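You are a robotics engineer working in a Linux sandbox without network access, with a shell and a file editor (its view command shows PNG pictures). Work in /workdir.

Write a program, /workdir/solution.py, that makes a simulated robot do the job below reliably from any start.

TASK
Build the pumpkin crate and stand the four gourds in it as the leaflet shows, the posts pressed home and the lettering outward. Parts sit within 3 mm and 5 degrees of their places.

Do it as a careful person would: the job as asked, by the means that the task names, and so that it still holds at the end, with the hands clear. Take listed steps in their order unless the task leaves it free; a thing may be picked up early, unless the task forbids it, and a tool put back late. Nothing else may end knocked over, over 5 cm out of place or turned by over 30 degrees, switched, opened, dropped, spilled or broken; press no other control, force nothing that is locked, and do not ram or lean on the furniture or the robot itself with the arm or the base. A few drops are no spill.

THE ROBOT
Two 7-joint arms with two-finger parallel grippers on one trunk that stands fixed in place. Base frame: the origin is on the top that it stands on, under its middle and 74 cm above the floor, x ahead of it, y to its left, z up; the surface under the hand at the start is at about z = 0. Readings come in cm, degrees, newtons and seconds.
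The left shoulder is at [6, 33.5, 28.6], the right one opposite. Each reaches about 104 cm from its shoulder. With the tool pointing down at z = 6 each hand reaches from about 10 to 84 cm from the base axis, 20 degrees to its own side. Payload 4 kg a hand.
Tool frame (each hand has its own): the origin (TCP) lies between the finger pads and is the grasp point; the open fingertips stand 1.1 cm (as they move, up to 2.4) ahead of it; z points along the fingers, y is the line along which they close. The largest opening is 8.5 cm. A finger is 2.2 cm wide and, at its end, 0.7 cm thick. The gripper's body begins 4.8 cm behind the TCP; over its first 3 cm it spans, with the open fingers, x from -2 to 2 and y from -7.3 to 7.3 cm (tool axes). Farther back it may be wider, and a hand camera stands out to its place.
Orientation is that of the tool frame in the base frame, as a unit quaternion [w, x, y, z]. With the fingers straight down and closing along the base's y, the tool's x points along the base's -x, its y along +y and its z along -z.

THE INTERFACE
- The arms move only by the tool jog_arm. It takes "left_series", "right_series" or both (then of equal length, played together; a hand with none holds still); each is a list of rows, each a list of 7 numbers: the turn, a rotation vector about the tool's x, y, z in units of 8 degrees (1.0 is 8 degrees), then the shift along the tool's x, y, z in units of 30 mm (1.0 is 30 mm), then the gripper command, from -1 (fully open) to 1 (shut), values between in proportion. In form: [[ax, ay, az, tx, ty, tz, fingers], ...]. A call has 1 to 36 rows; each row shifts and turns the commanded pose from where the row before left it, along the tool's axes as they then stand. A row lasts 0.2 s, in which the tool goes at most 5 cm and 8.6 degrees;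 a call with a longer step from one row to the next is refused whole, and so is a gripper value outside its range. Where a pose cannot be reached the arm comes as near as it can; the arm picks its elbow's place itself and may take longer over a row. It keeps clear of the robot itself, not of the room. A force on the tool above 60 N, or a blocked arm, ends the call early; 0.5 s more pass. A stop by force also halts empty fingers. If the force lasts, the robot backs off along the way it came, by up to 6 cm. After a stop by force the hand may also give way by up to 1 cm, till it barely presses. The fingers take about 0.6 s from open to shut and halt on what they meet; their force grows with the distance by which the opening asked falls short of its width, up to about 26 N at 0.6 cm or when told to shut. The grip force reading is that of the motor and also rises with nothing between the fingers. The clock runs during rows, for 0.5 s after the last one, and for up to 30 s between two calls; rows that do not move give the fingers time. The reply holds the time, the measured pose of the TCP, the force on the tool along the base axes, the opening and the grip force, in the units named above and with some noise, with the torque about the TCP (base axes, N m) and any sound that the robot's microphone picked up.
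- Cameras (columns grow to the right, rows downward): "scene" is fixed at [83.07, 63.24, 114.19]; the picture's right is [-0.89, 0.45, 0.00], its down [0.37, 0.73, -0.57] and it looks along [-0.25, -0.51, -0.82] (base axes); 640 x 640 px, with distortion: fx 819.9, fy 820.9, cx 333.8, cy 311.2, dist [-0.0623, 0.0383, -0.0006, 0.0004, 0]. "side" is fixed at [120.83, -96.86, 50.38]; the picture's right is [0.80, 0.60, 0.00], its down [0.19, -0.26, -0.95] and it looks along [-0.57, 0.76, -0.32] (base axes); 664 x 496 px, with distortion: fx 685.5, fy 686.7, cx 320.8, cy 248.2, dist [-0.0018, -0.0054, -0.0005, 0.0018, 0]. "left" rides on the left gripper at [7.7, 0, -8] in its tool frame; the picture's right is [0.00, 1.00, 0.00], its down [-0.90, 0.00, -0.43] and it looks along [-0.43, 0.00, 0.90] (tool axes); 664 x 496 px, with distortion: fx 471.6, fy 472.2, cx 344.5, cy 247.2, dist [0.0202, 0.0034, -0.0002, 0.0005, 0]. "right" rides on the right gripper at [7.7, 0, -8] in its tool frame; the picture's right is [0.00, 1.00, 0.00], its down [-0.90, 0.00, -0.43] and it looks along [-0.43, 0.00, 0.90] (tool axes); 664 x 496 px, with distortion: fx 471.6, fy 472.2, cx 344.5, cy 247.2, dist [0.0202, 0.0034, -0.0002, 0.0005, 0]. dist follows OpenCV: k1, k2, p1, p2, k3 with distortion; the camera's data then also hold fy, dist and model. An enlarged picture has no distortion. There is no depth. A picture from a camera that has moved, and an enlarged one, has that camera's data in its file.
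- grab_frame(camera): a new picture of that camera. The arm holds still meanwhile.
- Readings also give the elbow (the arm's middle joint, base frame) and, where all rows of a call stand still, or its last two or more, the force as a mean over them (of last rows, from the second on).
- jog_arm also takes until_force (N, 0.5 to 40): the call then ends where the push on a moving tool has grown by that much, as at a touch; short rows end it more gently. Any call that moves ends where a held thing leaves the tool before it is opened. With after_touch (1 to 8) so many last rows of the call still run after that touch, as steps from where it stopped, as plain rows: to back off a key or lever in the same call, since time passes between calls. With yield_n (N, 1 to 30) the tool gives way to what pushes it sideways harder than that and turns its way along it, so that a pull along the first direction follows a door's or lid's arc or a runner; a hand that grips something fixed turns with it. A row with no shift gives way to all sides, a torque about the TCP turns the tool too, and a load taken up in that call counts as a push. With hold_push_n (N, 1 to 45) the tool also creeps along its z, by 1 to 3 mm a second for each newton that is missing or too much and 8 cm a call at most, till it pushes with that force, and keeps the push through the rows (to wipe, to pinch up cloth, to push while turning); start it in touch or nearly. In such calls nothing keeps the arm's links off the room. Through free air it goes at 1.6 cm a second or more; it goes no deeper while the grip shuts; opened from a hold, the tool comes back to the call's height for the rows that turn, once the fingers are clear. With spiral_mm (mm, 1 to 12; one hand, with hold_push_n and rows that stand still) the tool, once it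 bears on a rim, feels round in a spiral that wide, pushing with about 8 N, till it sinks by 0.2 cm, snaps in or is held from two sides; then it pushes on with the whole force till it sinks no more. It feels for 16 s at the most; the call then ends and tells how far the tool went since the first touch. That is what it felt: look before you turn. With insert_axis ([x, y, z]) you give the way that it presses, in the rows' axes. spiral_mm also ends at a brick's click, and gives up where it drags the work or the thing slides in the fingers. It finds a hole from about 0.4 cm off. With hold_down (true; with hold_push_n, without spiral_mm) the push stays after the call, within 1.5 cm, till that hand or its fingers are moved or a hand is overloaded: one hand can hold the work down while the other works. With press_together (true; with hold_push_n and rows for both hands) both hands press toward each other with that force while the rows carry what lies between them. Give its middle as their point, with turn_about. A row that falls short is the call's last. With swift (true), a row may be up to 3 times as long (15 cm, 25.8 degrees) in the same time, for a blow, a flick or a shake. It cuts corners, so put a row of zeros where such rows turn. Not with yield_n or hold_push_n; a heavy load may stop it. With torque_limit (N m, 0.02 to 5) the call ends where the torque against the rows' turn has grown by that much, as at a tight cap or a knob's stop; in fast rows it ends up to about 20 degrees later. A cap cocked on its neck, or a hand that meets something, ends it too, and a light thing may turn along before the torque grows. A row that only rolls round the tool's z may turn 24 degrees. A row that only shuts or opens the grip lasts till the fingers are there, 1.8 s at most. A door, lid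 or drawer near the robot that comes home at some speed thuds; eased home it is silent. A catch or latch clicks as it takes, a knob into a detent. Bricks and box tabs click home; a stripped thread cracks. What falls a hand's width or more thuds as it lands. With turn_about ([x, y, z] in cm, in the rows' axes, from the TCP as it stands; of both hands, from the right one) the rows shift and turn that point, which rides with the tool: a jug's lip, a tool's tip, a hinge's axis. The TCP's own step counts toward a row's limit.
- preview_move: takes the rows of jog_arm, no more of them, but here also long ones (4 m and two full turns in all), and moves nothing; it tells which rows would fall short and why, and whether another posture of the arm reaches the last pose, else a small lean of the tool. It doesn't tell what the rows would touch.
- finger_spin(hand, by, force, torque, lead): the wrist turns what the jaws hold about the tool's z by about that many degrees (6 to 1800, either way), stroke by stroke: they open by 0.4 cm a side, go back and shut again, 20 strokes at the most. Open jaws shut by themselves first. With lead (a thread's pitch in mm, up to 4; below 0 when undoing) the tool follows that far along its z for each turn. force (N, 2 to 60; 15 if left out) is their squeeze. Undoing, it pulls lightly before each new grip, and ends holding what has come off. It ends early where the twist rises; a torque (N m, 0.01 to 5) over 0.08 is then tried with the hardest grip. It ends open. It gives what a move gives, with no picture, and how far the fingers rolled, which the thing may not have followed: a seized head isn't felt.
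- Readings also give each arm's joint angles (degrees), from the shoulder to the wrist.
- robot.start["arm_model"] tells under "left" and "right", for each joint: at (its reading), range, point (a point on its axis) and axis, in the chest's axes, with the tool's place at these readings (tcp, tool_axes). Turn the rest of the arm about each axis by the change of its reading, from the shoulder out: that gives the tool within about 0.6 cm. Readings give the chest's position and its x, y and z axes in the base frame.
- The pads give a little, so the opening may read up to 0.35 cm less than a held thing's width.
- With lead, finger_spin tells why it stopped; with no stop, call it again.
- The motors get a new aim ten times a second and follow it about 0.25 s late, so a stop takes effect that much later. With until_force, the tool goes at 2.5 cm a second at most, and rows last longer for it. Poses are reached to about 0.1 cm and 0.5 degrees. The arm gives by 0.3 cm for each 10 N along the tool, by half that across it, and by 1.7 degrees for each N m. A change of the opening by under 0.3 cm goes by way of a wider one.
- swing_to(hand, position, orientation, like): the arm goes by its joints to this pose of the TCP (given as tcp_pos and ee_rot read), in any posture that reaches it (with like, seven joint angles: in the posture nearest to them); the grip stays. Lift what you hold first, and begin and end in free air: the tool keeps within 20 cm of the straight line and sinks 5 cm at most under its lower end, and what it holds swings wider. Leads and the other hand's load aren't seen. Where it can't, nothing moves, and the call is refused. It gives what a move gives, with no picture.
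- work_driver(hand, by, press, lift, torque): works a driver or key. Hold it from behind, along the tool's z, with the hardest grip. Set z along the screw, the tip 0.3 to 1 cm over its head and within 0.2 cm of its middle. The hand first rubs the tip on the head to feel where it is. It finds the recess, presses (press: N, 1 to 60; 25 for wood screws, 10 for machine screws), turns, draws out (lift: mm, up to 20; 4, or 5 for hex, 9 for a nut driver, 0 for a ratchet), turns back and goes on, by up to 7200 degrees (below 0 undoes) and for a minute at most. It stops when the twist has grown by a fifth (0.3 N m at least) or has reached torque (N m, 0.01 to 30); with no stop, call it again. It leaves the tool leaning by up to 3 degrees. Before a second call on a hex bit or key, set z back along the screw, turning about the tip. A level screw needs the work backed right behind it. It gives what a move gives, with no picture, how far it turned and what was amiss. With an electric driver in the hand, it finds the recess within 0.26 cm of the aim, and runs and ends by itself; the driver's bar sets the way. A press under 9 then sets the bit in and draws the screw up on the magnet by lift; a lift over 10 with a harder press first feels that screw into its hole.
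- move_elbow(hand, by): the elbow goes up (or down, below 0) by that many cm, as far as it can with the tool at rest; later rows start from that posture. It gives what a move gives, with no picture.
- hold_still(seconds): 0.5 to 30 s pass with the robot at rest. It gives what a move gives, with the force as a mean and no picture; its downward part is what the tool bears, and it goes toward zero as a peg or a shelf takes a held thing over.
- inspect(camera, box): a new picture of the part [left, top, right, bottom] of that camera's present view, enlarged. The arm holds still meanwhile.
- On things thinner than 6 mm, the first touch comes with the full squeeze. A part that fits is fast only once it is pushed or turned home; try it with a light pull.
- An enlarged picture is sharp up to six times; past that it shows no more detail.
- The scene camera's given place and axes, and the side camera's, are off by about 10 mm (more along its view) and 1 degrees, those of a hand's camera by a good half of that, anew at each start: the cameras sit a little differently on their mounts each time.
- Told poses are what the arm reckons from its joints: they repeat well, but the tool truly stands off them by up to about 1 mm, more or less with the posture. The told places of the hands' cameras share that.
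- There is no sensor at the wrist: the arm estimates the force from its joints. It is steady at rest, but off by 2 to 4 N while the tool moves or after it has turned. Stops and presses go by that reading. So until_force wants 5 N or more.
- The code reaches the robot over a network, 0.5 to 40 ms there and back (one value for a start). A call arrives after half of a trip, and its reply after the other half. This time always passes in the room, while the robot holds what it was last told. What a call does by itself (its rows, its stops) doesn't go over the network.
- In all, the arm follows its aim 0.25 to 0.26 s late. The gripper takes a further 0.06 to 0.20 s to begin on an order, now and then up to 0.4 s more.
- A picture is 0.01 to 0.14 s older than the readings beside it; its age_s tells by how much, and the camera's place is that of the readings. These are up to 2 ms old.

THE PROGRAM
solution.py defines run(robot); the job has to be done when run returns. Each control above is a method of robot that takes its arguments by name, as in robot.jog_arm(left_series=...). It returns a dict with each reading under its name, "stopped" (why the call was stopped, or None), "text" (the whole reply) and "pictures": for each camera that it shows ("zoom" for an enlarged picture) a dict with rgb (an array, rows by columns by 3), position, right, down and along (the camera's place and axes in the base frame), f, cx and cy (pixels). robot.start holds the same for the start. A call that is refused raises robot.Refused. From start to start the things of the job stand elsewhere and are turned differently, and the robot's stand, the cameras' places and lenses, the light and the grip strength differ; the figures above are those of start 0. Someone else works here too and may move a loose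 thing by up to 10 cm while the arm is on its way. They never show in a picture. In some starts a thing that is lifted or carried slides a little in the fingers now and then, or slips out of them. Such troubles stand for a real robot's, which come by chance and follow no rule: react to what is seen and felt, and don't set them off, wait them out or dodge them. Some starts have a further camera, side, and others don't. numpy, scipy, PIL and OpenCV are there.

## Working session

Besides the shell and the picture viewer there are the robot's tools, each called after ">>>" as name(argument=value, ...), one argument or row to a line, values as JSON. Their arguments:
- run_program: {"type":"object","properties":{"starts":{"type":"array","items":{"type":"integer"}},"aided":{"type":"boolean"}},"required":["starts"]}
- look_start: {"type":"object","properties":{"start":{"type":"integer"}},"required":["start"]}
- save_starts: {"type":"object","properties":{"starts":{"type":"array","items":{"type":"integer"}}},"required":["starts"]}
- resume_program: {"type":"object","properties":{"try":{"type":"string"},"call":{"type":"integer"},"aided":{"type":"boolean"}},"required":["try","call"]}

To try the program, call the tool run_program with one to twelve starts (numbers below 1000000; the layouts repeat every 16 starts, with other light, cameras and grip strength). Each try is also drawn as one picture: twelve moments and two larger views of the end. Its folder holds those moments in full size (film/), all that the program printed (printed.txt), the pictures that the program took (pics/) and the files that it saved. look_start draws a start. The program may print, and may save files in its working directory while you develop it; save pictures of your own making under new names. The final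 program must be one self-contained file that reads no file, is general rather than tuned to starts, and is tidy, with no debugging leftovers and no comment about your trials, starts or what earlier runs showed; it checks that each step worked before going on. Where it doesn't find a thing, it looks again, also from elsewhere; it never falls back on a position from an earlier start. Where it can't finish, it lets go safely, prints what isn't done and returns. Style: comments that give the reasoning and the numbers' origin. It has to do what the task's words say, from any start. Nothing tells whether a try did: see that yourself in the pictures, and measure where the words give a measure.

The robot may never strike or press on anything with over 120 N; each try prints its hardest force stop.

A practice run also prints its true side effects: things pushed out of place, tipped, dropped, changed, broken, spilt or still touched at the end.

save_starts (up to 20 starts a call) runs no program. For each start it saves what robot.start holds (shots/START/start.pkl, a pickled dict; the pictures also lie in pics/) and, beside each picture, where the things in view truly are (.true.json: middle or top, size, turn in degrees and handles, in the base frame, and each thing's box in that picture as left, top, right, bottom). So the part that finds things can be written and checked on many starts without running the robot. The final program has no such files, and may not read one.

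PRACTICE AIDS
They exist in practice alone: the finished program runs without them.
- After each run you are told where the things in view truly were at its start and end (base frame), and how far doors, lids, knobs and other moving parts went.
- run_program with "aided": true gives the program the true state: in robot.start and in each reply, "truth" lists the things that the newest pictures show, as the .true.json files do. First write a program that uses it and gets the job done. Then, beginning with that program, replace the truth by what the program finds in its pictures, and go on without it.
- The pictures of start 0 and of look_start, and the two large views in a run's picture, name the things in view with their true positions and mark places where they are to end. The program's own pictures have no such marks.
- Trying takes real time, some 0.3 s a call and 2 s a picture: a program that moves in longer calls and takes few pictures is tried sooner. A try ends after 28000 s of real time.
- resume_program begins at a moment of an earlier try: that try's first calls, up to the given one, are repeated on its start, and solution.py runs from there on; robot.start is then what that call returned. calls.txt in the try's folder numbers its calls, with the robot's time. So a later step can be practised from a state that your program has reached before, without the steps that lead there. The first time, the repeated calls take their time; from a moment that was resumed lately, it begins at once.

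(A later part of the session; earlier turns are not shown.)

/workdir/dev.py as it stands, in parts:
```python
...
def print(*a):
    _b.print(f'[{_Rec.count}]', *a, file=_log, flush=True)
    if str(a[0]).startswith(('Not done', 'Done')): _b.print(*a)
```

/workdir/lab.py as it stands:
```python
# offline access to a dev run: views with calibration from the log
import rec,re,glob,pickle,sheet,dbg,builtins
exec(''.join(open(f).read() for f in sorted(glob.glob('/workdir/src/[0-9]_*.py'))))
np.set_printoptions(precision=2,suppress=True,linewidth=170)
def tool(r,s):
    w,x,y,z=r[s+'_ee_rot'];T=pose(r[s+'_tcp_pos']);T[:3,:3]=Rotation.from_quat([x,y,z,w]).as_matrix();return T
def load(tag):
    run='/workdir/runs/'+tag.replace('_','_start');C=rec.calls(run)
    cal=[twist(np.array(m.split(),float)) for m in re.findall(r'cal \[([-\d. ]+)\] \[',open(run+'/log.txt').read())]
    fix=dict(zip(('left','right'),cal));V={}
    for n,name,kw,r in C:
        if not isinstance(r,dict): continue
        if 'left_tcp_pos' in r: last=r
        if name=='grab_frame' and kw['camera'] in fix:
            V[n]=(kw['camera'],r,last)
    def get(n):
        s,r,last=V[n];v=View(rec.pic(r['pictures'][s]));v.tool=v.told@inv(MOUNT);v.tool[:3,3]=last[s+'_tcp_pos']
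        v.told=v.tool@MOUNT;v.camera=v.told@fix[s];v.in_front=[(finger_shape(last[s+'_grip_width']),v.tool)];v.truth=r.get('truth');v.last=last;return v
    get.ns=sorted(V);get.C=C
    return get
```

```bash
cd /workdir && sed -n 1,420p src/3_job.py
```

```text
# ---------------------------------------------------------------- the job


class Kind:
    """What the parts of one kind share. Heights count from the part's origin."""

    def __init__(self, name, shape, top, below, width, opening, grasp, period):
        self.name, self.shape, self.top, self.below = name, shape, top, below
        self.width, self.opening, self.grasp, self.period = width, opening, grasp, period


POST = Kind("post", post_shape(), POST_HEIGHT, TENON_LENGTH, POST_WIDTH, 4.2, 6.0, 90)
PANEL = Kind("end panel", plate_shape(10.4, 6), 6, 0, THICKNESS, 2.4, 4.4, 180)
SLAT = Kind("slat", plate_shape(18.4, 3), 3, 0, THICKNESS, 2.4, 3.6, 180)
GOURD = Kind("gourd", GourdShape(), 8.3, 0, 4.7, 6.6, 4.6, 0)


class Part:
    def __init__(self, kind, colour, board, home):
        self.kind, self.colour, self.board, self.home = kind, colour, board, home
        self.T = board.T @ home
        self.place = None  # its pose on the crate's floor, once it is in
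        self.held = None   # its pose in the tool's frame, while it is carried
        self.gripped = self.first_seen = None  # that pose on gripping: as known, as seen


class Board:
    def __init__(self, arm, width, thickness):
        self.arm, self.shape, self.thickness = arm, board_shape(width, thickness), thickness
        self.T = None


def turned(T, period, toward):
    """The same pose of a part with this symmetry, its heading nearest to `toward`."""
    turn = wrap(toward - heading(T))
    return T @ pose(yaw=period * round(turn / period) if period else turn)


class Job:
    def __init__(self, robot):
        self.robot = robot
        self.left, self.right = Arm(robot, "left"), Arm(robot, "right")
        self.floor = None
        self.parts = []
        self.boards = [Board(self.left, 19, 1.8), Board(self.right, 21.5, 1.5)]

    # ------------------------------------------------------------ seeing

    def others(self, *but):
        things = [(p.kind.shape, p.T) for p in self.parts if p not in but and p.held is None]
        return things + [(b.shape, b.T) for b in self.boards if b.T is not None and b not in but]

    def look(self, arm):
        view = arm.look()
        view.in_front += [(p.kind.shape, view.tool @ p.held) for p in self.parts if p.held is not None]
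        return view

    def placed(self, kind=None):
        return [p for p in self.parts if p.place is not None and kind in (None, p.kind)]

    def crate_shape(self):
        posts = self.placed(POST)
        shape = floor_shape([s for s in SOCKETS if all(np.linalg.norm(p.place[:2, 3] - s) > 1 for p in posts)])
        for post in posts:
            shape.add(POST.shape, post.place)
        return shape

    def set_floor(self, T):
        self.floor = T
        for part in self.placed():
            part.T = T @ part.place

    def fit_crate(self, views, span=0.5):
        found = fit(views, self.crate_shape(), self.floor, [span, span, 0, 0, 0, 3 * span], [1, 1, 0, 0, 0, 3],
                    self.others(*self.placed(POST)))
        print('   crate', untwist(inv(self.floor) @ found.T)[[0, 1, 5]], round(found.share, 2), found.count, found.error[[0, 1, 5]])
        if found.good(0.6, 40):
            self.set_floor(found.T)
        return found.good(0.6, 40)

    def find_crate(self, arm):
        for at in ((48, 14 * arm.sign, 35), (42, 0, 35), (52, 0, 30)):
            arm.travel(hand_pose(at, 0, 25), 22)
            view = self.look(arm)
            shape = self.crate_shape()
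            T = search_flat(view, shape, FLOOR_TOP, (28, 64, -24, 24), np.arange(0, 180, 2))
            if self.floor is not None:
                T = turned(T, 180, heading(self.floor))
            for part in self.placed():
                part.T = T @ part.place
            found = fit([view], shape, T, [0.4, 0.4, 0, 0, 0, 2], [1, 1, 1, 1, 1, 3], self.others(*self.placed(POST)))
            print('   find crate', untwist(found.T), round(found.share, 2), found.count)
            if found.good(0.6, 60):
                return self.set_floor(pose((*found.T[:2, 3], FLOOR_TOP), heading(T) + wrap(heading(found.T) - heading(T))))
        raise Trouble("the crate's floor was not found")

    def calibrate(self, arm):
        """Five views of the bare floor, from different heights and headings."""
        shape = floor_shape(SOCKETS)
        for _ in range(3):
            self.find_crate(arm)
            x, y = self.floor[:2, 3]
            views, poses = [], []
            for yaw, z, out, aside in ((-80, 20, 4, 0), (0, 14, 1, 0), (0, 22, 4, -6), (0, 22, 4, 6), (80, 20, 4, 0))[::-arm.sign]:
                arm.go(hand_pose(apply(pose((x, y, z), yaw), (out, aside, 0)), yaw))
                view = arm.look()
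                T = search_flat(view, shape, FLOOR_TOP, (x - 3, x + 3, y - 3, y + 3), heading(self.floor) + np.arange(-4, 5, 2))
                found = fit([view], shape, T, [0.4, 0.4, 1.5, 0, 0, 0], [1, 1, 1, 1, 1, 3])
                views.append(view)
                poses.append(fit([view], shape, found.T, [0.3, 0.3, 0, 0, 0, 2], [1, 1, 1, 1, 1, 3]))
            good = [k for k in range(5) if poses[k].good(0.6)]
            print('   cal', [round(p.share, 2) for p in poses])
            if len(good) < 4:
                continue
            fix, T, worst = calibrate([views[k] for k in good], shape, [poses[k].T for k in good])
            for view in views:
                view.camera = view.told @ fix
            fix, T, worst = calibrate(views, shape, [refine([v], shape, T, [1, 1, 1, 1, 1, 3]).T for v in views])
            print('   cal', untwist(fix), untwist(T), round(worst, 2))
            if worst < 1.0:
                arm.fix = fix
                return self.set_floor(T)
        raise Trouble(f"the {arm.side} hand's camera could not be calibrated")

    def find_board(self, board):
        arm = board.arm
        for at in ((50, 29, 35), (44, 22, 38), (52, 36, 35)):
            arm.travel(hand_pose((at[0], at[1] * arm.sign, at[2]), 0, 25), 22)
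            view = self.look(arm)
            region = (32, 66, *sorted((10 * arm.sign, 50 * arm.sign)))
            T = search_flat(view, board.shape, board.thickness, region, np.arange(-60, 60, 2))
            found = fit([view], board.shape, T, [0.4, 0.4, 0, 0, 0, 2], [1, 1, 0, 0, 0, 3], self.others(board))
            print('   board', untwist(found.T), round(found.share, 2), found.count)
            if found.good(0.5, 50):
                board.T = found.T
                return view
        raise Trouble(f"the board on the {arm.side} was not found")

    def fit_part(self, part, views, T, span, sigma, shrink=2):
        if part.kind is GOURD:
            views = [view.silhouette(part.colour, shrink) for view in views]
            span, sigma = [*span[:3], 0, 0, 0], [*sigma[:3], 0, 0, 0]
        found = fit(views, part.kind.shape, T, span, sigma, self.others(part))
        print('   fit', part.kind.name, untwist(inv(T) @ found.T), round(found.share, 2), found.count)
        return found

    def waiting(self, kind, colour=None):
        return [p for p in self.parts if p.kind is kind and p.colour == colour and p.place is None and p.held is None]

    def spot_gourds(self, view):
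        """Gourds stand loose, so each picture of them brings their places up to date."""
        def outside_crate(points):
            return (np.abs(apply(inv(self.floor), points)[..., :2]) > (11.8, 7.8)).any(-1)

        for colour in ("orange", "green"):
            spots = gourd_spots(view, colour, self.boards[0].thickness, outside_crate)
            gourds = self.waiting(GOURD, colour)
            pairs = sorted((np.linalg.norm(g.T[:2, 3] - s[:2]), i, k) for i, g in enumerate(gourds) for k, s in enumerate(spots))
            taken = []
            for distance, i, k in pairs:
                if all(i != i0 and k != k0 for i0, k0 in taken) and distance < 13:
                    taken.append((i, k))
                    if distance > 1.0:
                        print('   gourd moved', colour, gourds[i].T[:2, 3], spots[k])
                        gourds[i].T = pose(spots[k], heading(gourds[i].T))

    def watch(self, place):
        """The left hand looks on from one side, where it sees how a plate hangs in the
        right one. It comes from near the crate's long axis: the leaflet and the
        arm's reach rule out the rest."""
        arm, axis = self.left, heading(turned(self.floor, 180, 90))
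        target = apply(self.floor, (place[0, 3], 0.5 * place[1, 3], 5.5))
        for lean, aside in ((-30, -40), (-30, -33), (-30, 38), (-22, -35), (-22, 30), (-22, -25), (-15, -20)):
            T = hand_pose((0, 0, 0), axis + aside, lean)
            T = shifted(T, target - apply(T @ MOUNT, (0, 0, 37)))
            if 30 < np.linalg.norm(arm.wrist(T)) < REACH - 1 and T[0, 3] > 36 and abs(heading(T)) < 125:
                break
        print('   watch', lean, aside, T[:3, 3])
        arm.travel(T, 17)

    def observe(self, part, T, drops, angles):
        """The plate's pose as the left hand sees it against the crate. It is thought to be
        at T, but may have slid along its own plane and pivoted by these amounts."""
        arm, shape = self.right, part.kind.shape
        view = self.left.look()
        view.in_front.append((finger_shape(arm.opening), arm.T))
        crate = fit([view], self.crate_shape(), self.floor, [0.6, 0.6, 0, 0, 0, 2], [0.5, 0.5, 0.3, 0.5, 0.5, 2],
                    self.others(part, *self.placed(POST)) + [(shape, T)])
        print('   seen crate', untwist(inv(self.floor) @ crate.T), round(crate.share, 2), crate.count)
        if not crate.good(0.5, 60):
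            raise Trouble("the crate is not where it was")
        view.camera = self.floor @ inv(crate.T) @ view.camera
        # Between the posts its ends are hidden, but there it has no play either.
        play = 1.0 if part.place is None else 0.0
        sigma = [play, 0.03, 1, 0, 8, 0.1]
        found = fit([view], shape, T, [0.3 * play, 0, 0.3, 0, 2, 0], sigma, self.others(part))
        if not found.good(0.8, 40):
            pivot = pose((0, 0, part.kind.top - 0.5))
            starts = [T @ pose((0, 0, -drop)) @ pivot @ pose(pitch=angle) @ inv(pivot) for drop in drops for angle in angles]
            found = max([found] + [fit([view], shape, start, [0.6 * play, 0, 0.8, 0, 3.5, 0], sigma, self.others(part))
                                   for start in starts], key=lambda f: f.count * f.share)
        print('   seen', part.kind.name, untwist(inv(T) @ found.T), round(found.share, 2), found.count)
        if not found.good(0.6, 35):
            raise Trouble(f"the {part.kind.name} was not seen at the crate")
        return found.T

    def survey(self):
        board = self.boards[0]
        self.calibrate(self.left)
        view = self.find_board(board)
        self.parts += [Part(POST, None, board, pose((a, b, 0))) for a in (5.5, 12) for b in (-4.5, 4.5)]
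        for a in (-2.5, -11):
            for b in (-4.5, 4.5):
                at = view.project(apply(board.T, [(a + x, b + y, 6) for x, y in rectangle(2, 2)]))
                colour = max(("orange", "green"), key=lambda c: view.sample(at, view.tint(c)).mean())
                self.parts.append(Part(GOURD, colour, board, pose((a, b, 0))))
        self.park(self.left)
        board = self.boards[1]
        self.calibrate(self.right)
        self.find_board(board)
        for a, kind, colour in ((-7.5, PANEL, None), (-12.5, PANEL, None), (12.5, SLAT, None), (7.5, SLAT, None),
                                (2.5, SLAT, "teal"), (-2.5, SLAT, "teal")):
            self.parts.append(Part(kind, colour, board, pose((a, 0, -1), 90)))
        self.park(self.right)
        print([p.colour for p in self.parts])

    # ------------------------------------------------------------ handling

    def park(self, arm):
        arm.travel(hand_pose((42, 44 * arm.sign, 33), 0, 10), 25)

    def lettering(self, part, views):
        """+1 if the pale letters are on the slat's +y face, else -1."""
        pale = {}
        for view in views:
            side = np.sign(apply(inv(part.T), view.eye)[1])
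            points = apply(part.T, [(x, side * THICKNESS / 2, z) for x in np.arange(-7, 7, 0.1) for z in (1.4, 1.7, 2.0)])
            at = view.project(points)
            seen = view.inside(at) & ~view.hidden(points, self.others(part))
            red = np.log(view.sample(at[seen])[:, 0] + 10)
            pale[side] = np.percentile(red, 90) - np.percentile(red, 20)
        print('   lettering', pale)
        return max(pale, key=pale.get)

    def examine(self, arm, part):
        """Find the part exactly. A plate is seen from both sides, since from
        straight above its ends merge with those of its slot."""
        kind = part.kind
        if kind in (PANEL, SLAT):
            spots = [hand_pose(apply(part.T, (-3, aside, kind.top + 16)), heading(part.T), 25) for aside in (-8, 8)]
        else:
            spots = [hand_pose(apply(part.T, (0, 0, kind.top + 6)), heading(part.T))]
        views = []
        for spot in spots:
            arm.travel(arm.within_reach(spot), 15)
            views.append(self.look(arm))
        if arm is self.left:
            self.spot_gourds(views[0])
        span = 1.2 if kind is GOURD else 0.6
        found = self.fit_part(part, views, part.T, [span, span, 0, 0, 0, 3], [1, 1, 0, 0, 0, 3])
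        if not found.good():
            raise Trouble(f"a {kind.name} is not where it was")
        part.T = found.T
        return views

    def room(self, part, T, lean=0.0):
        """The least distance between the open fingers, grasping the part at T, and the
        posts and gourds around it."""
        tool, least = T @ hand_pose((0, 0, part.kind.grasp), 0, lean), np.inf
        for other in self.parts:
            if other is part or other.kind not in (POST, GOURD):
                continue
            girth = ((2, 2.0), (3.3, 2.45), (5, 2.2), (6.2, 1.5), (8, 0.6)) if other.kind is GOURD else ((3, 1.5), (5, 1.5), (6.8, 1.5))
            for z, radius in girth:
                point = apply(inv(tool) @ other.T, (0, 0, z))
                for low, high in finger_shape(part.kind.opening).boxes:
                    if point[2] < high[2]:
                        least = min(least, np.linalg.norm((point - np.clip(point, low, high))[:2]) - radius)
        return least

    def pick(self, arm, part, lean=0.0):
        kind = part.kind
        grasp = hand_pose((0, 0, kind.grasp), 0, lean)
        arm.travel(shifted(part.T @ grasp, (0, 0, kind.top - kind.grasp + 4)), 15 if arm.aim[2, 3] > 15 and kind.width > 1 else 0)
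        arm.go(part.T @ grasp, step=1.5)
        found = self.fit_part(part, [self.look(arm)], part.T, [0, 0.2, 0, 0, 0, 0], [0 if kind.width < 1 else 1, 1, 0, 0, 0, 1], 5)
        if not found.good(0.4, 15):
            raise Trouble(f"a {kind.name} is not between the fingers")
        if kind is not GOURD:
            part.T = found.T
        arm.grip(0)
        print('   grip', arm.opening, arm.force)
        if abs(arm.opening - kind.width) > 0.45:
            raise Trouble(f"the fingers closed to {arm.opening} cm on a {kind.name}")
        # The pads centre the part between them and square it to themselves.
        d = untwist(inv(arm.T @ inv(grasp)) @ part.T)
        print('   off', d)
        part.held = part.gripped = inv(grasp) @ twist([d[0], 0, d[2], 0, d[4], 0])
        if kind is POST:
            part.first_seen = self.in_hand(part, self.look(arm), part.held, 0.3).T
        arm.go(shifted(arm.aim, (0, 0, 2)), step=0.5)
        print('   lifted', arm.opening, arm.force, arm.stopped)

    def in_hand(self, part, view, held, span):
        view = copy.copy(view)
        view.in_front = view.in_front[:1]
        found = self.fit_part(part, [view], view.tool @ held, [0.4 * span, 0, span, 0, 3 * span, 0], [1, 0.1, 1, 0, 5, 1], 5)
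        found.T = inv(view.tool) @ found.T
        return found

    def check_held(self, arm, part, view):
        """Is the part still in the fingers, and has a post or gourd slid in them? It is
        compared with the picture taken on gripping, so that errors of the model cancel."""
        print('   held', arm.opening)
        if arm.opening < 0.6 * part.kind.width:
            raise Trouble(f"a {part.kind.name} slipped out of the fingers")
        if part.kind is not POST:
            return
        expected = part.held @ inv(part.gripped) @ part.first_seen
        found = self.in_hand(part, view, expected, 0.3)
        if not found.good(0.7, 15):
            tries = [self.in_hand(part, view, expected @ pose((0, 0, z)), 0.8) for z in (0.6, -0.6, -1.6)]
            found = max([found] + tries, key=lambda f: f.count * f.share)
        d = untwist(inv(part.first_seen) @ found.T)
        print('   slid', d)
        if found.good(0.5, 15):
            slid = abs(d[0]) > 0.12 or abs(d[2]) > 0.2 or abs(d[4]) > 1.2
            part.held = part.gripped @ twist([d[0], 0, d[2], 0, d[4], 0]) if slid else part.gripped

    def carry_height(self, part):
        """Clear of the gourds' stems, at 10.1 cm, even if the part slides by 1.5 cm."""
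        return (10.2 if part.kind.width < 1 else 11.8) + part.kind.below + part.kind.grasp + 0.5

    def bring(self, arm, part, place, hover):
        """Carry the part to `hover` cm over its place."""
        over = lambda z: self.floor @ pose((0, 0, z)) @ place @ inv(part.held)
        height = self.carry_height(part)
        up = at_height(arm.aim, max(height, arm.aim[2, 3]))
        across = part.board.T[:3, 1]
        way = (over(0) - up)[:3, 3] @ across
        way = np.sign(way) * min(abs(way), max(13 - apply(inv(part.board.T), up[:3, 3])[1] * np.sign(way), 0))
        arm.go(up, step=2)
        arm.go(shifted(up, way * across), step=2)
        arm.travel(at_height(over(0), height), height, step=2)
        view = self.look(arm)
        self.check_held(arm, part, view)
        if not self.fit_crate([view]):
            self.find_crate(arm)
            view = self.look(arm)
        arm.travel(over(hover), self.carry_height(part), step=2)
        close = self.look(arm)
        self.check_held(arm, part, close)
        if not self.fit_crate([view, close], 0.2):
            raise Trouble("the crate is not where it was")
        return over

    def let_go(self, arm, part, place, opening):
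        arm.grip(opening)
        part.held, part.place, part.T = None, place, self.floor @ place
        arm.go(at_height(arm.aim, 17.5), step=2)

    def height(self, arm, part, place):
        return (inv(self.floor @ place) @ arm.T @ part.held)[2, 3]

    def lower(self, arm, part, place, to, force, step=0.2):
        """Straight down till the part's origin is `to` cm over its place or it bears
        on something; returns the height that it has got to."""
        arm.move(shifted(arm.aim, (0, 0, to - self.height(arm, part, place))), step=step, settle=0, until_force=force)
        print('    lower', untwist(inv(self.floor @ place) @ arm.T @ part.held), arm.force, bool(arm.stopped), arm.heard)
        return self.height(arm, part, place)

    # ------------------------------------------------------------ posts

    def fetch_post(self, part, place):
        arm = self.left
        lean = next(l for l in (0, 10, 20, 30) if l == 30 or arm.ceiling(self.floor @ place @ hand_pose((0, 0, POST.grasp), 0, l)) > 20)
        part.T = turned(part.T, 90, 0)
        arm.grip(POST.opening)
        self.examine(arm, part)
        best = max((0, -90, 90), key=lambda turn: min(self.room(part, part.T @ pose(yaw=turn), lean), 0.6))
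        print('POST', place[:2, 3], lean, best, self.room(part, part.T, lean))
        part.T = part.T @ pose(yaw=best)
        self.pick(arm, part, lean)

    def set_post(self, part, place):
        arm, hover = self.left, TENON_LENGTH + 1.8
        over = self.bring(arm, part, place, hover)
        for _ in range(3):
            arm.align(over(TENON_LENGTH + 1.0), [apply(part.held, (0, 0, -TENON_LENGTH))], 0.06)
            self.lower(arm, part, place, -0.8, 12)
            if "snap" in arm.heard:
                break
            print('   NO SNAP')
            self.check_held(arm, part, self.look(arm))
            if self.height(arm, part, place) < 0.7:
                break
            arm.go(shifted(arm.aim, (0, 0, 2)), step=1)
            view = self.look(arm)
            self.check_held(arm, part, view)
            self.fit_crate([view])
        else:
            raise Trouble("a post would not go into its socket")
        self.let_go(arm, part, place, POST.opening)
        self.fit_part(part, [self.look(arm)], part.T, [0.3, 0.3, 0.5, 0, 0, 0], [1, 1, 1, 3, 3, 3])

    # ------------------------------------------------------------ walls

    def fetch_wall(self, part, place):
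        arm, kind = self.right, part.kind
        print('WALL', kind.name, part.colour, place[:3, 3])
        arm.grip(kind.opening)
        part.T = turned(part.T, 180, -90)
        views = self.examine(arm, part)
        outward = np.sign(apply(inv(place), (0, 0, 0))[1]) * -1
        if part.colour and self.lettering(part, views) != outward:
            part.T = turned(part.T, 180, 90)
            self.examine(arm, part)
        self.watch(place)
```

```bash
cd /workdir && sed -n 420,900p src/3_job.py
```

```text
        self.watch(place)
        self.pick(arm, part)

    def see_held(self, part, angles):
        T = self.observe(part, self.right.T @ part.held, (-0.3, 1.2), angles)
        d = untwist(inv(self.right.T @ part.gripped) @ T)
        part.held = part.gripped @ twist([d[0], 0, d[2], 0, d[4], 0])
        print('   in hand', d)

    def thread(self, arm, part, place):
        half, top = part.kind.shape.boxes[0][1][0], POST_HEIGHT - place[2, 3]

        def at(x, z, rise=0.0):
            plate = pose((x - half, 0, top + z), pitch=-np.degrees(rise / half / 2)) @ pose((half, 0, 0))
            return self.floor @ place @ plate @ inv(part.held)

        def ends():
            return apply(inv(self.floor @ place) @ arm.T @ part.held, [(-half, 0, 0), (half, 0, 0)]) - (0, 0, top)

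        arm.go(at(0.22, 0.5, 0.9))
        self.fit_crate([self.look(arm)], 0.2)
        self.see_held(part, range(-12, 13, 6))
        arm.align(at(0.22, 0.5, 0.9), apply(part.held, [(half, 0, 0), (-half, 0, 0)]), 0.04)
        arm.move(at(0.22, -0.5, 0.9), at(-0.08, -0.5, 0.9), step=0.15, settle=2)
        print('    far end in', ends().ravel(), arm.force, arm.moment)
        arm.move(at(-0.1, -0.5, 0.6), at(-0.1, -0.5, 0.3), at(-0.1, -0.5), step=0.2, settle=2)
        print('    near end in', ends().ravel(), arm.force, arm.moment)
        self.fit_crate([self.look(arm)], 0.3)
        self.see_held(part, (-6, 0, 6))
        print('    seen ends', ends().ravel())
        if ends()[:, 2].max() < -0.2:
            arm.move(at(0, ends()[:, 2].mean() - 0.4), step=0.2, settle=0)
            return True
        print('   BLOCKED')
        # A plate that hangs askew wedges between the posts: level it, then draw it out.
        arm.move(at(0, ends()[:, 2].max()), at(0, 1.5), step=0.3)
        return False

    def press(self, arm, T, force):
        """Press down at T with the shut fingertips."""
        tips = T @ hand_pose((0, 0, finger_reach(0)))
        arm.grip(0)
        arm.travel(shifted(tips, (0, 0, 1)), arm.aim[2, 3])
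        arm.move(shifted(tips, (0, 0, -min(6, T[2, 3] - 3))), step=0.2, settle=0, until_force=force)
        arm.go(shifted(arm.aim, (0, 0, 10)), step=2)

    def set_wall(self, part, place):
        arm, kind = self.right, part.kind
        self.bring(arm, part, place, POST_HEIGHT - place[2, 3] + 3)
        for _ in range(4):
            self.see_held(part, range(-36, 37, 6))
            if self.thread(arm, part, place):
                break
        else:
            raise Trouble(f"a {kind.name} would not go into its grooves")
        height = self.lower(arm, part, place, 0.8, 8, 0.5)
        if not arm.stopped:
            height = self.lower(arm, part, place, -1.0, 8)
        self.let_go(arm, part, place, kind.opening)
        half = kind.shape.boxes[0][1][0]
        for _ in range(3):
            T = self.observe(part, part.T, -np.arange(0, max(height, 0) + 1, 1.2), (0,))
            ends = apply(inv(part.T) @ T, [(-half, 0, 0), (half, 0, 0)])[:, 2]
            print('    seated', ends)
            if ends.max() < 0.22:
                return
            self.press(arm, part.T @ pose((0.4 * half * np.sign(ends[1] - ends[0]), 0, kind.top + ends.max())), 14)
        raise Trouble(f"a {kind.name} is stuck {ends.max():.1f} cm over its place")

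    # ------------------------------------------------------------ gourds

    def fetch_gourd(self, part, place):
        arm = self.left
        part.T = turned(part.T, 0, heading(part.board.T))
        arm.grip(GOURD.opening)
        self.examine(arm, part)
        best = max((0, -30, 30, -60, 60, -90, 90), key=lambda turn: min(self.room(part, part.T @ pose(yaw=turn)), 0.6))
        print('GOURD', part.colour, place[:2, 3], best, self.room(part, part.T))
        part.T = part.T @ pose(yaw=best)
        self.pick(arm, part)

    def set_gourd(self, part, place):
        arm = self.left
        over = self.bring(arm, part, place, 9.5)
        arm.align(over(8.5), [apply(part.held, (0, 0, 0))], 0.06)
        self.lower(arm, part, place, 2.0, 8, 0.5)
        self.check_held(arm, part, self.look(arm))
        self.lower(arm, part, place, -1.5, 6, 0.15)
        self.look(arm)
        self.let_go(arm, part, place, arm.opening + 0.9)
        self.fit_part(part, [self.look(arm)], part.T, [0.3, 0.3, 0, 0, 0, 0], [1, 1, 0, 0, 0, 0])

    # ------------------------------------------------------------ the whole job

    def search_views(self, arm, middle):
        arm.grip(8.5)
        views = []
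        for dx, dy in QUARTERS:
            T = hand_pose((np.clip(middle[0], 40, 56) + 7 * dx - 3.6, middle[1] + 12 * dy, 27), 0, 25)
            arm.travel(arm.within_reach(T), 20)
            views.append(self.look(arm))
        return views

    def install(self, kind, colour, place, fetch, insert):
        part = self.waiting(kind, colour)[0]
        arm = part.board.arm
        try:
            fetch(part, place)
            return insert(part, place)
        except Trouble as trouble:
            print('   TROUBLE', trouble, arm.T[:3, 3], arm.opening, arm.heard)
            if part.held is not None and ("left the tool" in str(trouble) or arm.opening < 0.6 * kind.width):
                part.held = None
                arm.grip(kind.opening)
                arm.move(shifted(arm.aim, (0, 0, 8)), step=1)
                if arm is self.right:
                    self.park(self.left)
                print('   SEARCH')
                self.search_views(arm, (arm.T[:3, 3] + part.T[:3, 3]) / 2)
            raise

    def build(self):
        for arm in (self.left, self.right):
            arm.swing(hand_pose((42, 34 * arm.sign, 33), 0, 10), (0, 15, 0, 90, 0, 70, -10))
        self.survey()
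        across = lambda at: inv(self.floor) @ turned(self.floor @ pose(at, 90), 180, -35)
        along = lambda at: inv(self.floor) @ turned(self.floor @ pose(at), 180, -35)
        for socket in sorted(SOCKETS):
            self.install(POST, None, across((*socket, 0)), self.fetch_post, self.set_post)
        self.watch(pose((9.8, 0, 0)))
        for u in (9.8, -9.8):
            self.install(PANEL, None, across((u, 0, 0)), self.fetch_wall, self.set_wall)
        for colour, z in ((None, 0), ("teal", 3)):
            for v in (5.8, -5.8):
                self.install(SLAT, colour, along((0, v, z)), self.fetch_wall, self.set_wall)
        self.park(self.right)
        for seat in sorted(SEATS):
            colour = "green" if seat[0] * seat[1] > 0 else "orange"
            self.install(GOURD, colour, across((*seat, -0.4)), self.fetch_gourd, self.set_gourd)
        self.park(self.left)
        print("Done")


def run(robot):
    try:
        Job(robot).build()
    except Trouble as trouble:
        print("Not done:", trouble)
```

View /workdir/start0/pics/000_scene.png

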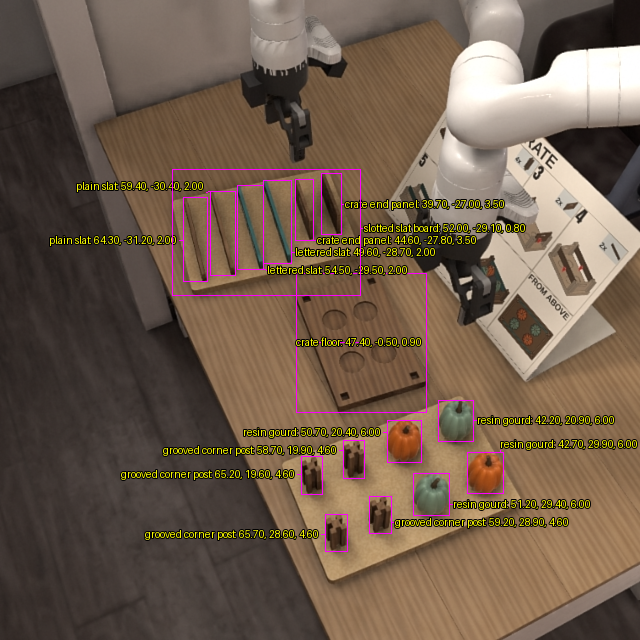

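```bash
cd /workdir; ls runs | sed 's/_start.*//' | sort | uniq -c; cat show.py dbg.py sheet.py rec.py; nproc; free -g
```

```text
      1 002
      1 003
      1 004
      3 005
      1 006
      3 007
      8 008
      1 009
      4 010
     12 011
      8 012
# show.py COLS SCALE run:n,n,n ...   (n = my call number; nearest earlier picture)
import sys,rec,sheet,cv2,numpy as np,glob
ims=[]
for a in sys.argv[3:]:
    run,ns=a.split(':');run=glob.glob('runs/'+run.replace('_','_start') )[0];C=rec.calls(run)
    P={n:list(r['pictures'].values())[0]['file'] for n,name,kw,r in C if n and isinstance(r,dict) and r.get('pictures')}
    for n in ns.split(','):
        k=max(m for m in P if m<=int(n));im=cv2.imread(P[k]);im=(255*(im/255.)**.7).astype(np.uint8)
        cv2.putText(im,f'{a.split(":")[0]}:{k}',(3,20),0,.7,(0,255,255),2);ims.append(im)
sheet.sheet(ims,'v/t.png',int(sys.argv[1]),float(sys.argv[2]))
import numpy as np, cv2
def overlay(view, outlines=(), scale=2, crop=None, gamma=0.75, things=(), ns=None):
    im=(255*(np.clip(view.rgb,0,255)[:,:,::-1]/255.)**gamma).astype(np.uint8)
    pts=[]
    im=cv2.resize(im,None,fx=scale,fy=scale,interpolation=cv2.INTER_CUBIC)
    for o in outlines:
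        if not o.count: continue
        off,w=o.peaks()
        for a,f,ww,c in zip(o.at,off,w,o.crease):
            col=(255,128,0) if c else ((0,255,0) if abs(f)<1 and ww>.25 else (0,0,255))
            q=(a+.5)*scale-.5
            cv2.circle(im,(int(q[0]*16),int(q[1]*16)),14,col,-1,cv2.LINE_AA,4)
            pts.append(q)
    if crop and pts:
        pts=np.array(pts);lo=np.maximum(pts.min(0)-crop,0).astype(int);hi=(pts.max(0)+crop).astype(int)
        im=im[lo[1]:hi[1],lo[0]:hi[0]]
    return im
import sys,pickle,cv2,numpy as np,glob,os
def load(f):
    if f.endswith('.pkl'): return pickle.load(open(f,'rb'))[2]['rgb'][:,:,::-1].copy()
    return cv2.imread(f)
def sheet(files,out,cols=3,scale=1.0,gamma=1.0):
    ims=[]
    for f in files:
        im=load(f) if isinstance(f,str) else f
        im=(255*(im/255.)**gamma).astype(np.uint8)
        if scale!=1: im=cv2.resize(im,None,fx=scale,fy=scale,interpolation=cv2.INTER_AREA if scale<1 else cv2.INTER_CUBIC)
        if isinstance(f,str): cv2.putText(im,os.path.basename(f),(3,14),0,0.5,(0,255,255),1)
        ims.append(im)
    H=max(i.shape[0] for i in ims);W=max(i.shape[1] for i in ims)
    rows=(len(ims)+cols-1)//cols
    M=np.zeros((rows*H,cols*W,3),np.uint8)
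    for k,i in enumerate(ims): M[k//cols*H:k//cols*H+i.shape[0],k%cols*W:k%cols*W+i.shape[1]]=i
    cv2.imwrite(out,M)
if __name__=='__main__':
    sheet(sys.argv[4:],'/workdir/v/t.png',int(sys.argv[1]),float(sys.argv[2]),float(sys.argv[3]))
import pickle,glob,cv2,json,numpy as np
def calls(run):
    out=[];f=open(run+'/calls.pkl','rb')
    while True:
        try: out.append(pickle.load(f))
        except EOFError: break
    k=0
    files=sorted(glob.glob(run+'/pics/*.png'))
    later=[f for f in files if not f.split('/')[-1].startswith('000_')]
    for n,name,kw,r in out:
        if isinstance(r,dict) and r.get('pictures'):
            for c,p in r['pictures'].items():
                if n==0: p['file']=f'{run}/pics/000_{c}.png'
                else: p['file']=later[k];k+=1
    return out
def pic(p):
    p=dict(p);p['rgb']=cv2.imread(p['file'])[:,:,::-1].copy();return p
2
               total        used        free      shared  buff/cache   available
Mem:               3           0           3           0           0           3
Swap:              0           0           0
```

```bash
cd /workdir && cat > t9.py <<'E'
from lab import *
import json
for tag in ['012_1','012_2','012_5','012_7','012_8','012_11','012_13']:
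    g=load(tag)
    for f in sorted(glob.glob(f'runs/{tag.replace("_","_start")}/drop*.pkl')):
        d=pickle.load(open(f,'rb'));ns=[n for n in g.ns if n<=d['n']][-4:]
        v=g(ns[-1])
        if tag=='012_1' and d['kind']=='post': print(json.dumps(v.truth)[:1500])
        print(tag,ns,d['kind'],d['colour'],'from',d['home'][:3,3],'before',d['before'][:3,3])
E
python t9.py
```

```text
[{"name": "crate floor", "centre": [46.3, -0.6, 0.9], "size": [22.6, 14.6, 1.8], "yaw": 102.0, "tilt": 0, "foot_top_z": [0.0, 1.8]}, {"name": "plain slat", "centre": [63.6, -26.4, 2.0], "size": [18.4, 0.6, 3.0], "yaw": 91.0, "tilt": 0, "foot_top_z": [0.5, 3.5]}, {"name": "lettered slat", "centre": [53.6, -26.6, 2.0], "size": [18.4, 0.6, 3.0], "yaw": 91.0, "tilt": 0, "foot_top_z": [0.5, 3.5]}, {"name": "crate end panel", "centre": [43.6, -26.8, 3.5], "size": [10.4, 0.6, 6.0], "yaw": 91.0, "tilt": 0, "foot_top_z": [0.5, 6.5]}, {"name": "plain slat", "centre": [58.6, -26.5, 2.0], "size": [18.4, 0.6, 3.0], "yaw": 91.0, "tilt": 0, "foot_top_z": [0.5, 3.5]}, {"name": "lettered slat", "centre": [48.6, -26.7, 2.0], "size": [18.4, 0.6, 3.0], "yaw": 91.0, "tilt": 0, "foot_top_z": [0.5, 3.5]}, {"name": "crate end panel", "centre": [38.6, -26.9, 3.5], "size": [10.4, 0.6, 6.0], "yaw": 91.0, "tilt": 0, "foot_top_z": [0.5, 6.5]}, {"name": "resin gourd", "centre": [48.5, 20.0, 6.0], "size": [4.9, 4.9, 8.3], "yaw": 90.0, "tilt": 0, "foot_top_z": [1.8, 10.1]}, {"name": "resin gourd", "centre": [48.5, 29.0, 6.0], "size": [4.9, 4.9, 8.3], "yaw": 160.0, "tilt": 0, "foot_top_z": [1.8, 10.1]}, {"name": "resin gourd", "centre": [40.0, 20.0, 6.0], "size": [4.9, 4.9, 8.3], "yaw": -130.0, "tilt": 0, "foot_top_z": [1.8, 10.1]}, {"name": "resin gourd", "centre": [40.0, 29.0, 6.0], "size": [4.9, 4.9, 8.3], "yaw": -60.0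, "tilt": 0, "foot_top_z": [1.8, 10.1]}, {"name": "grooved corner post", "centre": [63.4
012_1 [87, 89, 91, 93] post None from [63.   20.08  1.8 ] before [63.   15.06 13.44]
012_1 [111, 113, 115, 118] gourd green from [40.03 20.06  1.8 ] before [42.89  3.05 10.94]
012_1 [138, 140, 142, 144] end panel None from [ 43.62 -26.77   0.5 ] before [43.66 -4.98 10.75]
012_1 [162, 164, 166, 168] slat None from [ 63.53 -26.41   0.5 ] before [51.14 -7.12 10.64]
012_1 [190, 192, 194, 196] slat teal from [ 53.49 -26.57   0.5 ] before [ 53.58 -26.53  10.67]
012_2 [88, 90, 92, 94] post None from [59.09 19.78  1.8 ] before [59.1  19.9  11.61]
012_2 [108, 110, 113, 115] gourd orange from [36.04 28.63  1.8 ] before [36.06 28.63 12.28]
012_2 [135, 137, 139, 141] end panel None from [ 38.1  -31.15   0.5 ] before [42.58 -3.11 10.61]
012_2 [159, 161, 163, 165] slat None from [ 58.13 -31.24   0.5 ] before [ 58.14 -31.28   9.06]
012_2 [194, 196, 198, 200] slat teal from [ 48.1  -31.24   0.5 ] before [ 46.14 -15.54  11.06]
012_5 [90, 92, 94, 96] post None from [64.62 20.8   1.8 ] before [52.01 10.75 13.57]
012_5 [110, 112, 115, 117] gourd green from [41.65 19.55  1.8 ] before [41.62 19.42 12.24]
012_5 [136, 138, 141, 143] end panel None from [ 43.59 -29.82   0.5 ] before [ 42.74 -16.83  10.7 ]
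012_5 [161, 163, 165, 167] slat None from [ 63.56 -28.36   0.5 ] before [ 63.51 -28.4   10.69]
012_5 [197, 199, 201, 203] slat teal from [ 53.6  -29.08   0.5 ] before [40.09 -1.88 10.86]
012_7 [89, 91, 93, 95] post None from [63.19 18.6   1.8 ] before [62.58 11.84 13.51]
012_7 [110, 112, 114, 116] gourd green from [49.68 29.02  1.8 ] before [47.88 11.69 12.28]
012_7 [136, 138, 140, 142] end panel None from [ 44.06 -31.59   0.5 ] before [46.69 -9.63 10.8 ]
012_7 [163, 165, 167, 169] slat None from [ 64.09 -30.95   0.5 ] before [ 59.34 -14.09  10.66]
012_7 [198, 200, 202, 204] slat teal from [ 54.01 -31.28   0.5 ] before [ 53.55 -18.31  10.66]
012_8 [92, 94, 96, 98] post None from [64.83 14.05  1.8 ] before [42.79 -0.64 13.43]
012_8 [113, 115, 117, 120] gourd green from [51.13 24.22  1.8 ] before [51.17 24.23 12.18]
012_8 [140, 142, 144, 146] end panel None from [ 44.35 -36.74   0.5 ] before [46.44 -4.41 10.76]
012_8 [165, 167, 169, 171] slat None from [ 64.32 -34.67   0.5 ] before [ 63.5  -27.3   10.69]
012_8 [199, 201, 203, 205] slat teal from [ 54.35 -35.69   0.5 ] before [ 52.98 -22.7   10.72]
012_11 [88, 90, 92, 94] post None from [64.13 31.03  1.8 ] before [64.32 25.91 13.43]
012_11 [109, 111, 114, 116] gourd green from [41.13 30.01  1.8 ] before [41.4  21.65 12.21]
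012_11 [136, 138, 140, 142] end panel None from [ 44.15 -19.16   0.5 ] before [42.73 13.87 10.5 ]
012_11 [160, 162, 164, 166] slat None from [ 64.11 -19.63   0.5 ] before [49.55  2.36 10.83]
012_11 [190, 192, 194, 196] slat teal from [ 54.22 -19.42   0.5 ] before [42.95  5.12 10.77]
012_13 [89, 91, 93, 95] post None from [62.98 24.97  1.8 ] before [47.98 13.51 13.47]
012_13 [109, 111, 113, 115] gourd green from [48.49 33.97  1.8 ] before [48.54 33.95 10.61]
012_13 [136, 139, 141, 143] end panel None from [ 43.   -26.85   0.5 ] before [48.09 12.49 10.81]
012_13 [164, 166, 168, 170] slat None from [ 62.93 -25.35   0.5 ] before [52.97 -5.58 10.67]
012_13 [200, 202, 204, 206] slat teal from [ 52.95 -26.05   0.5 ] before [44.02 -0.03 10.68]
```

```bash
cd /workdir && python show.py 3 0.75 012_1:190,192,194,196 012_2:194,196,198,200 012_5:197,199,201,203 && cp v/t.png v/a.png && python show.py 4 0.6 012_7:198,200,202,204 012_8:199,201,203,205 012_11:190,192,194,196 012_13:200,202,204,206 && cp v/t.png v/b.png
```

```text
(no output)
```

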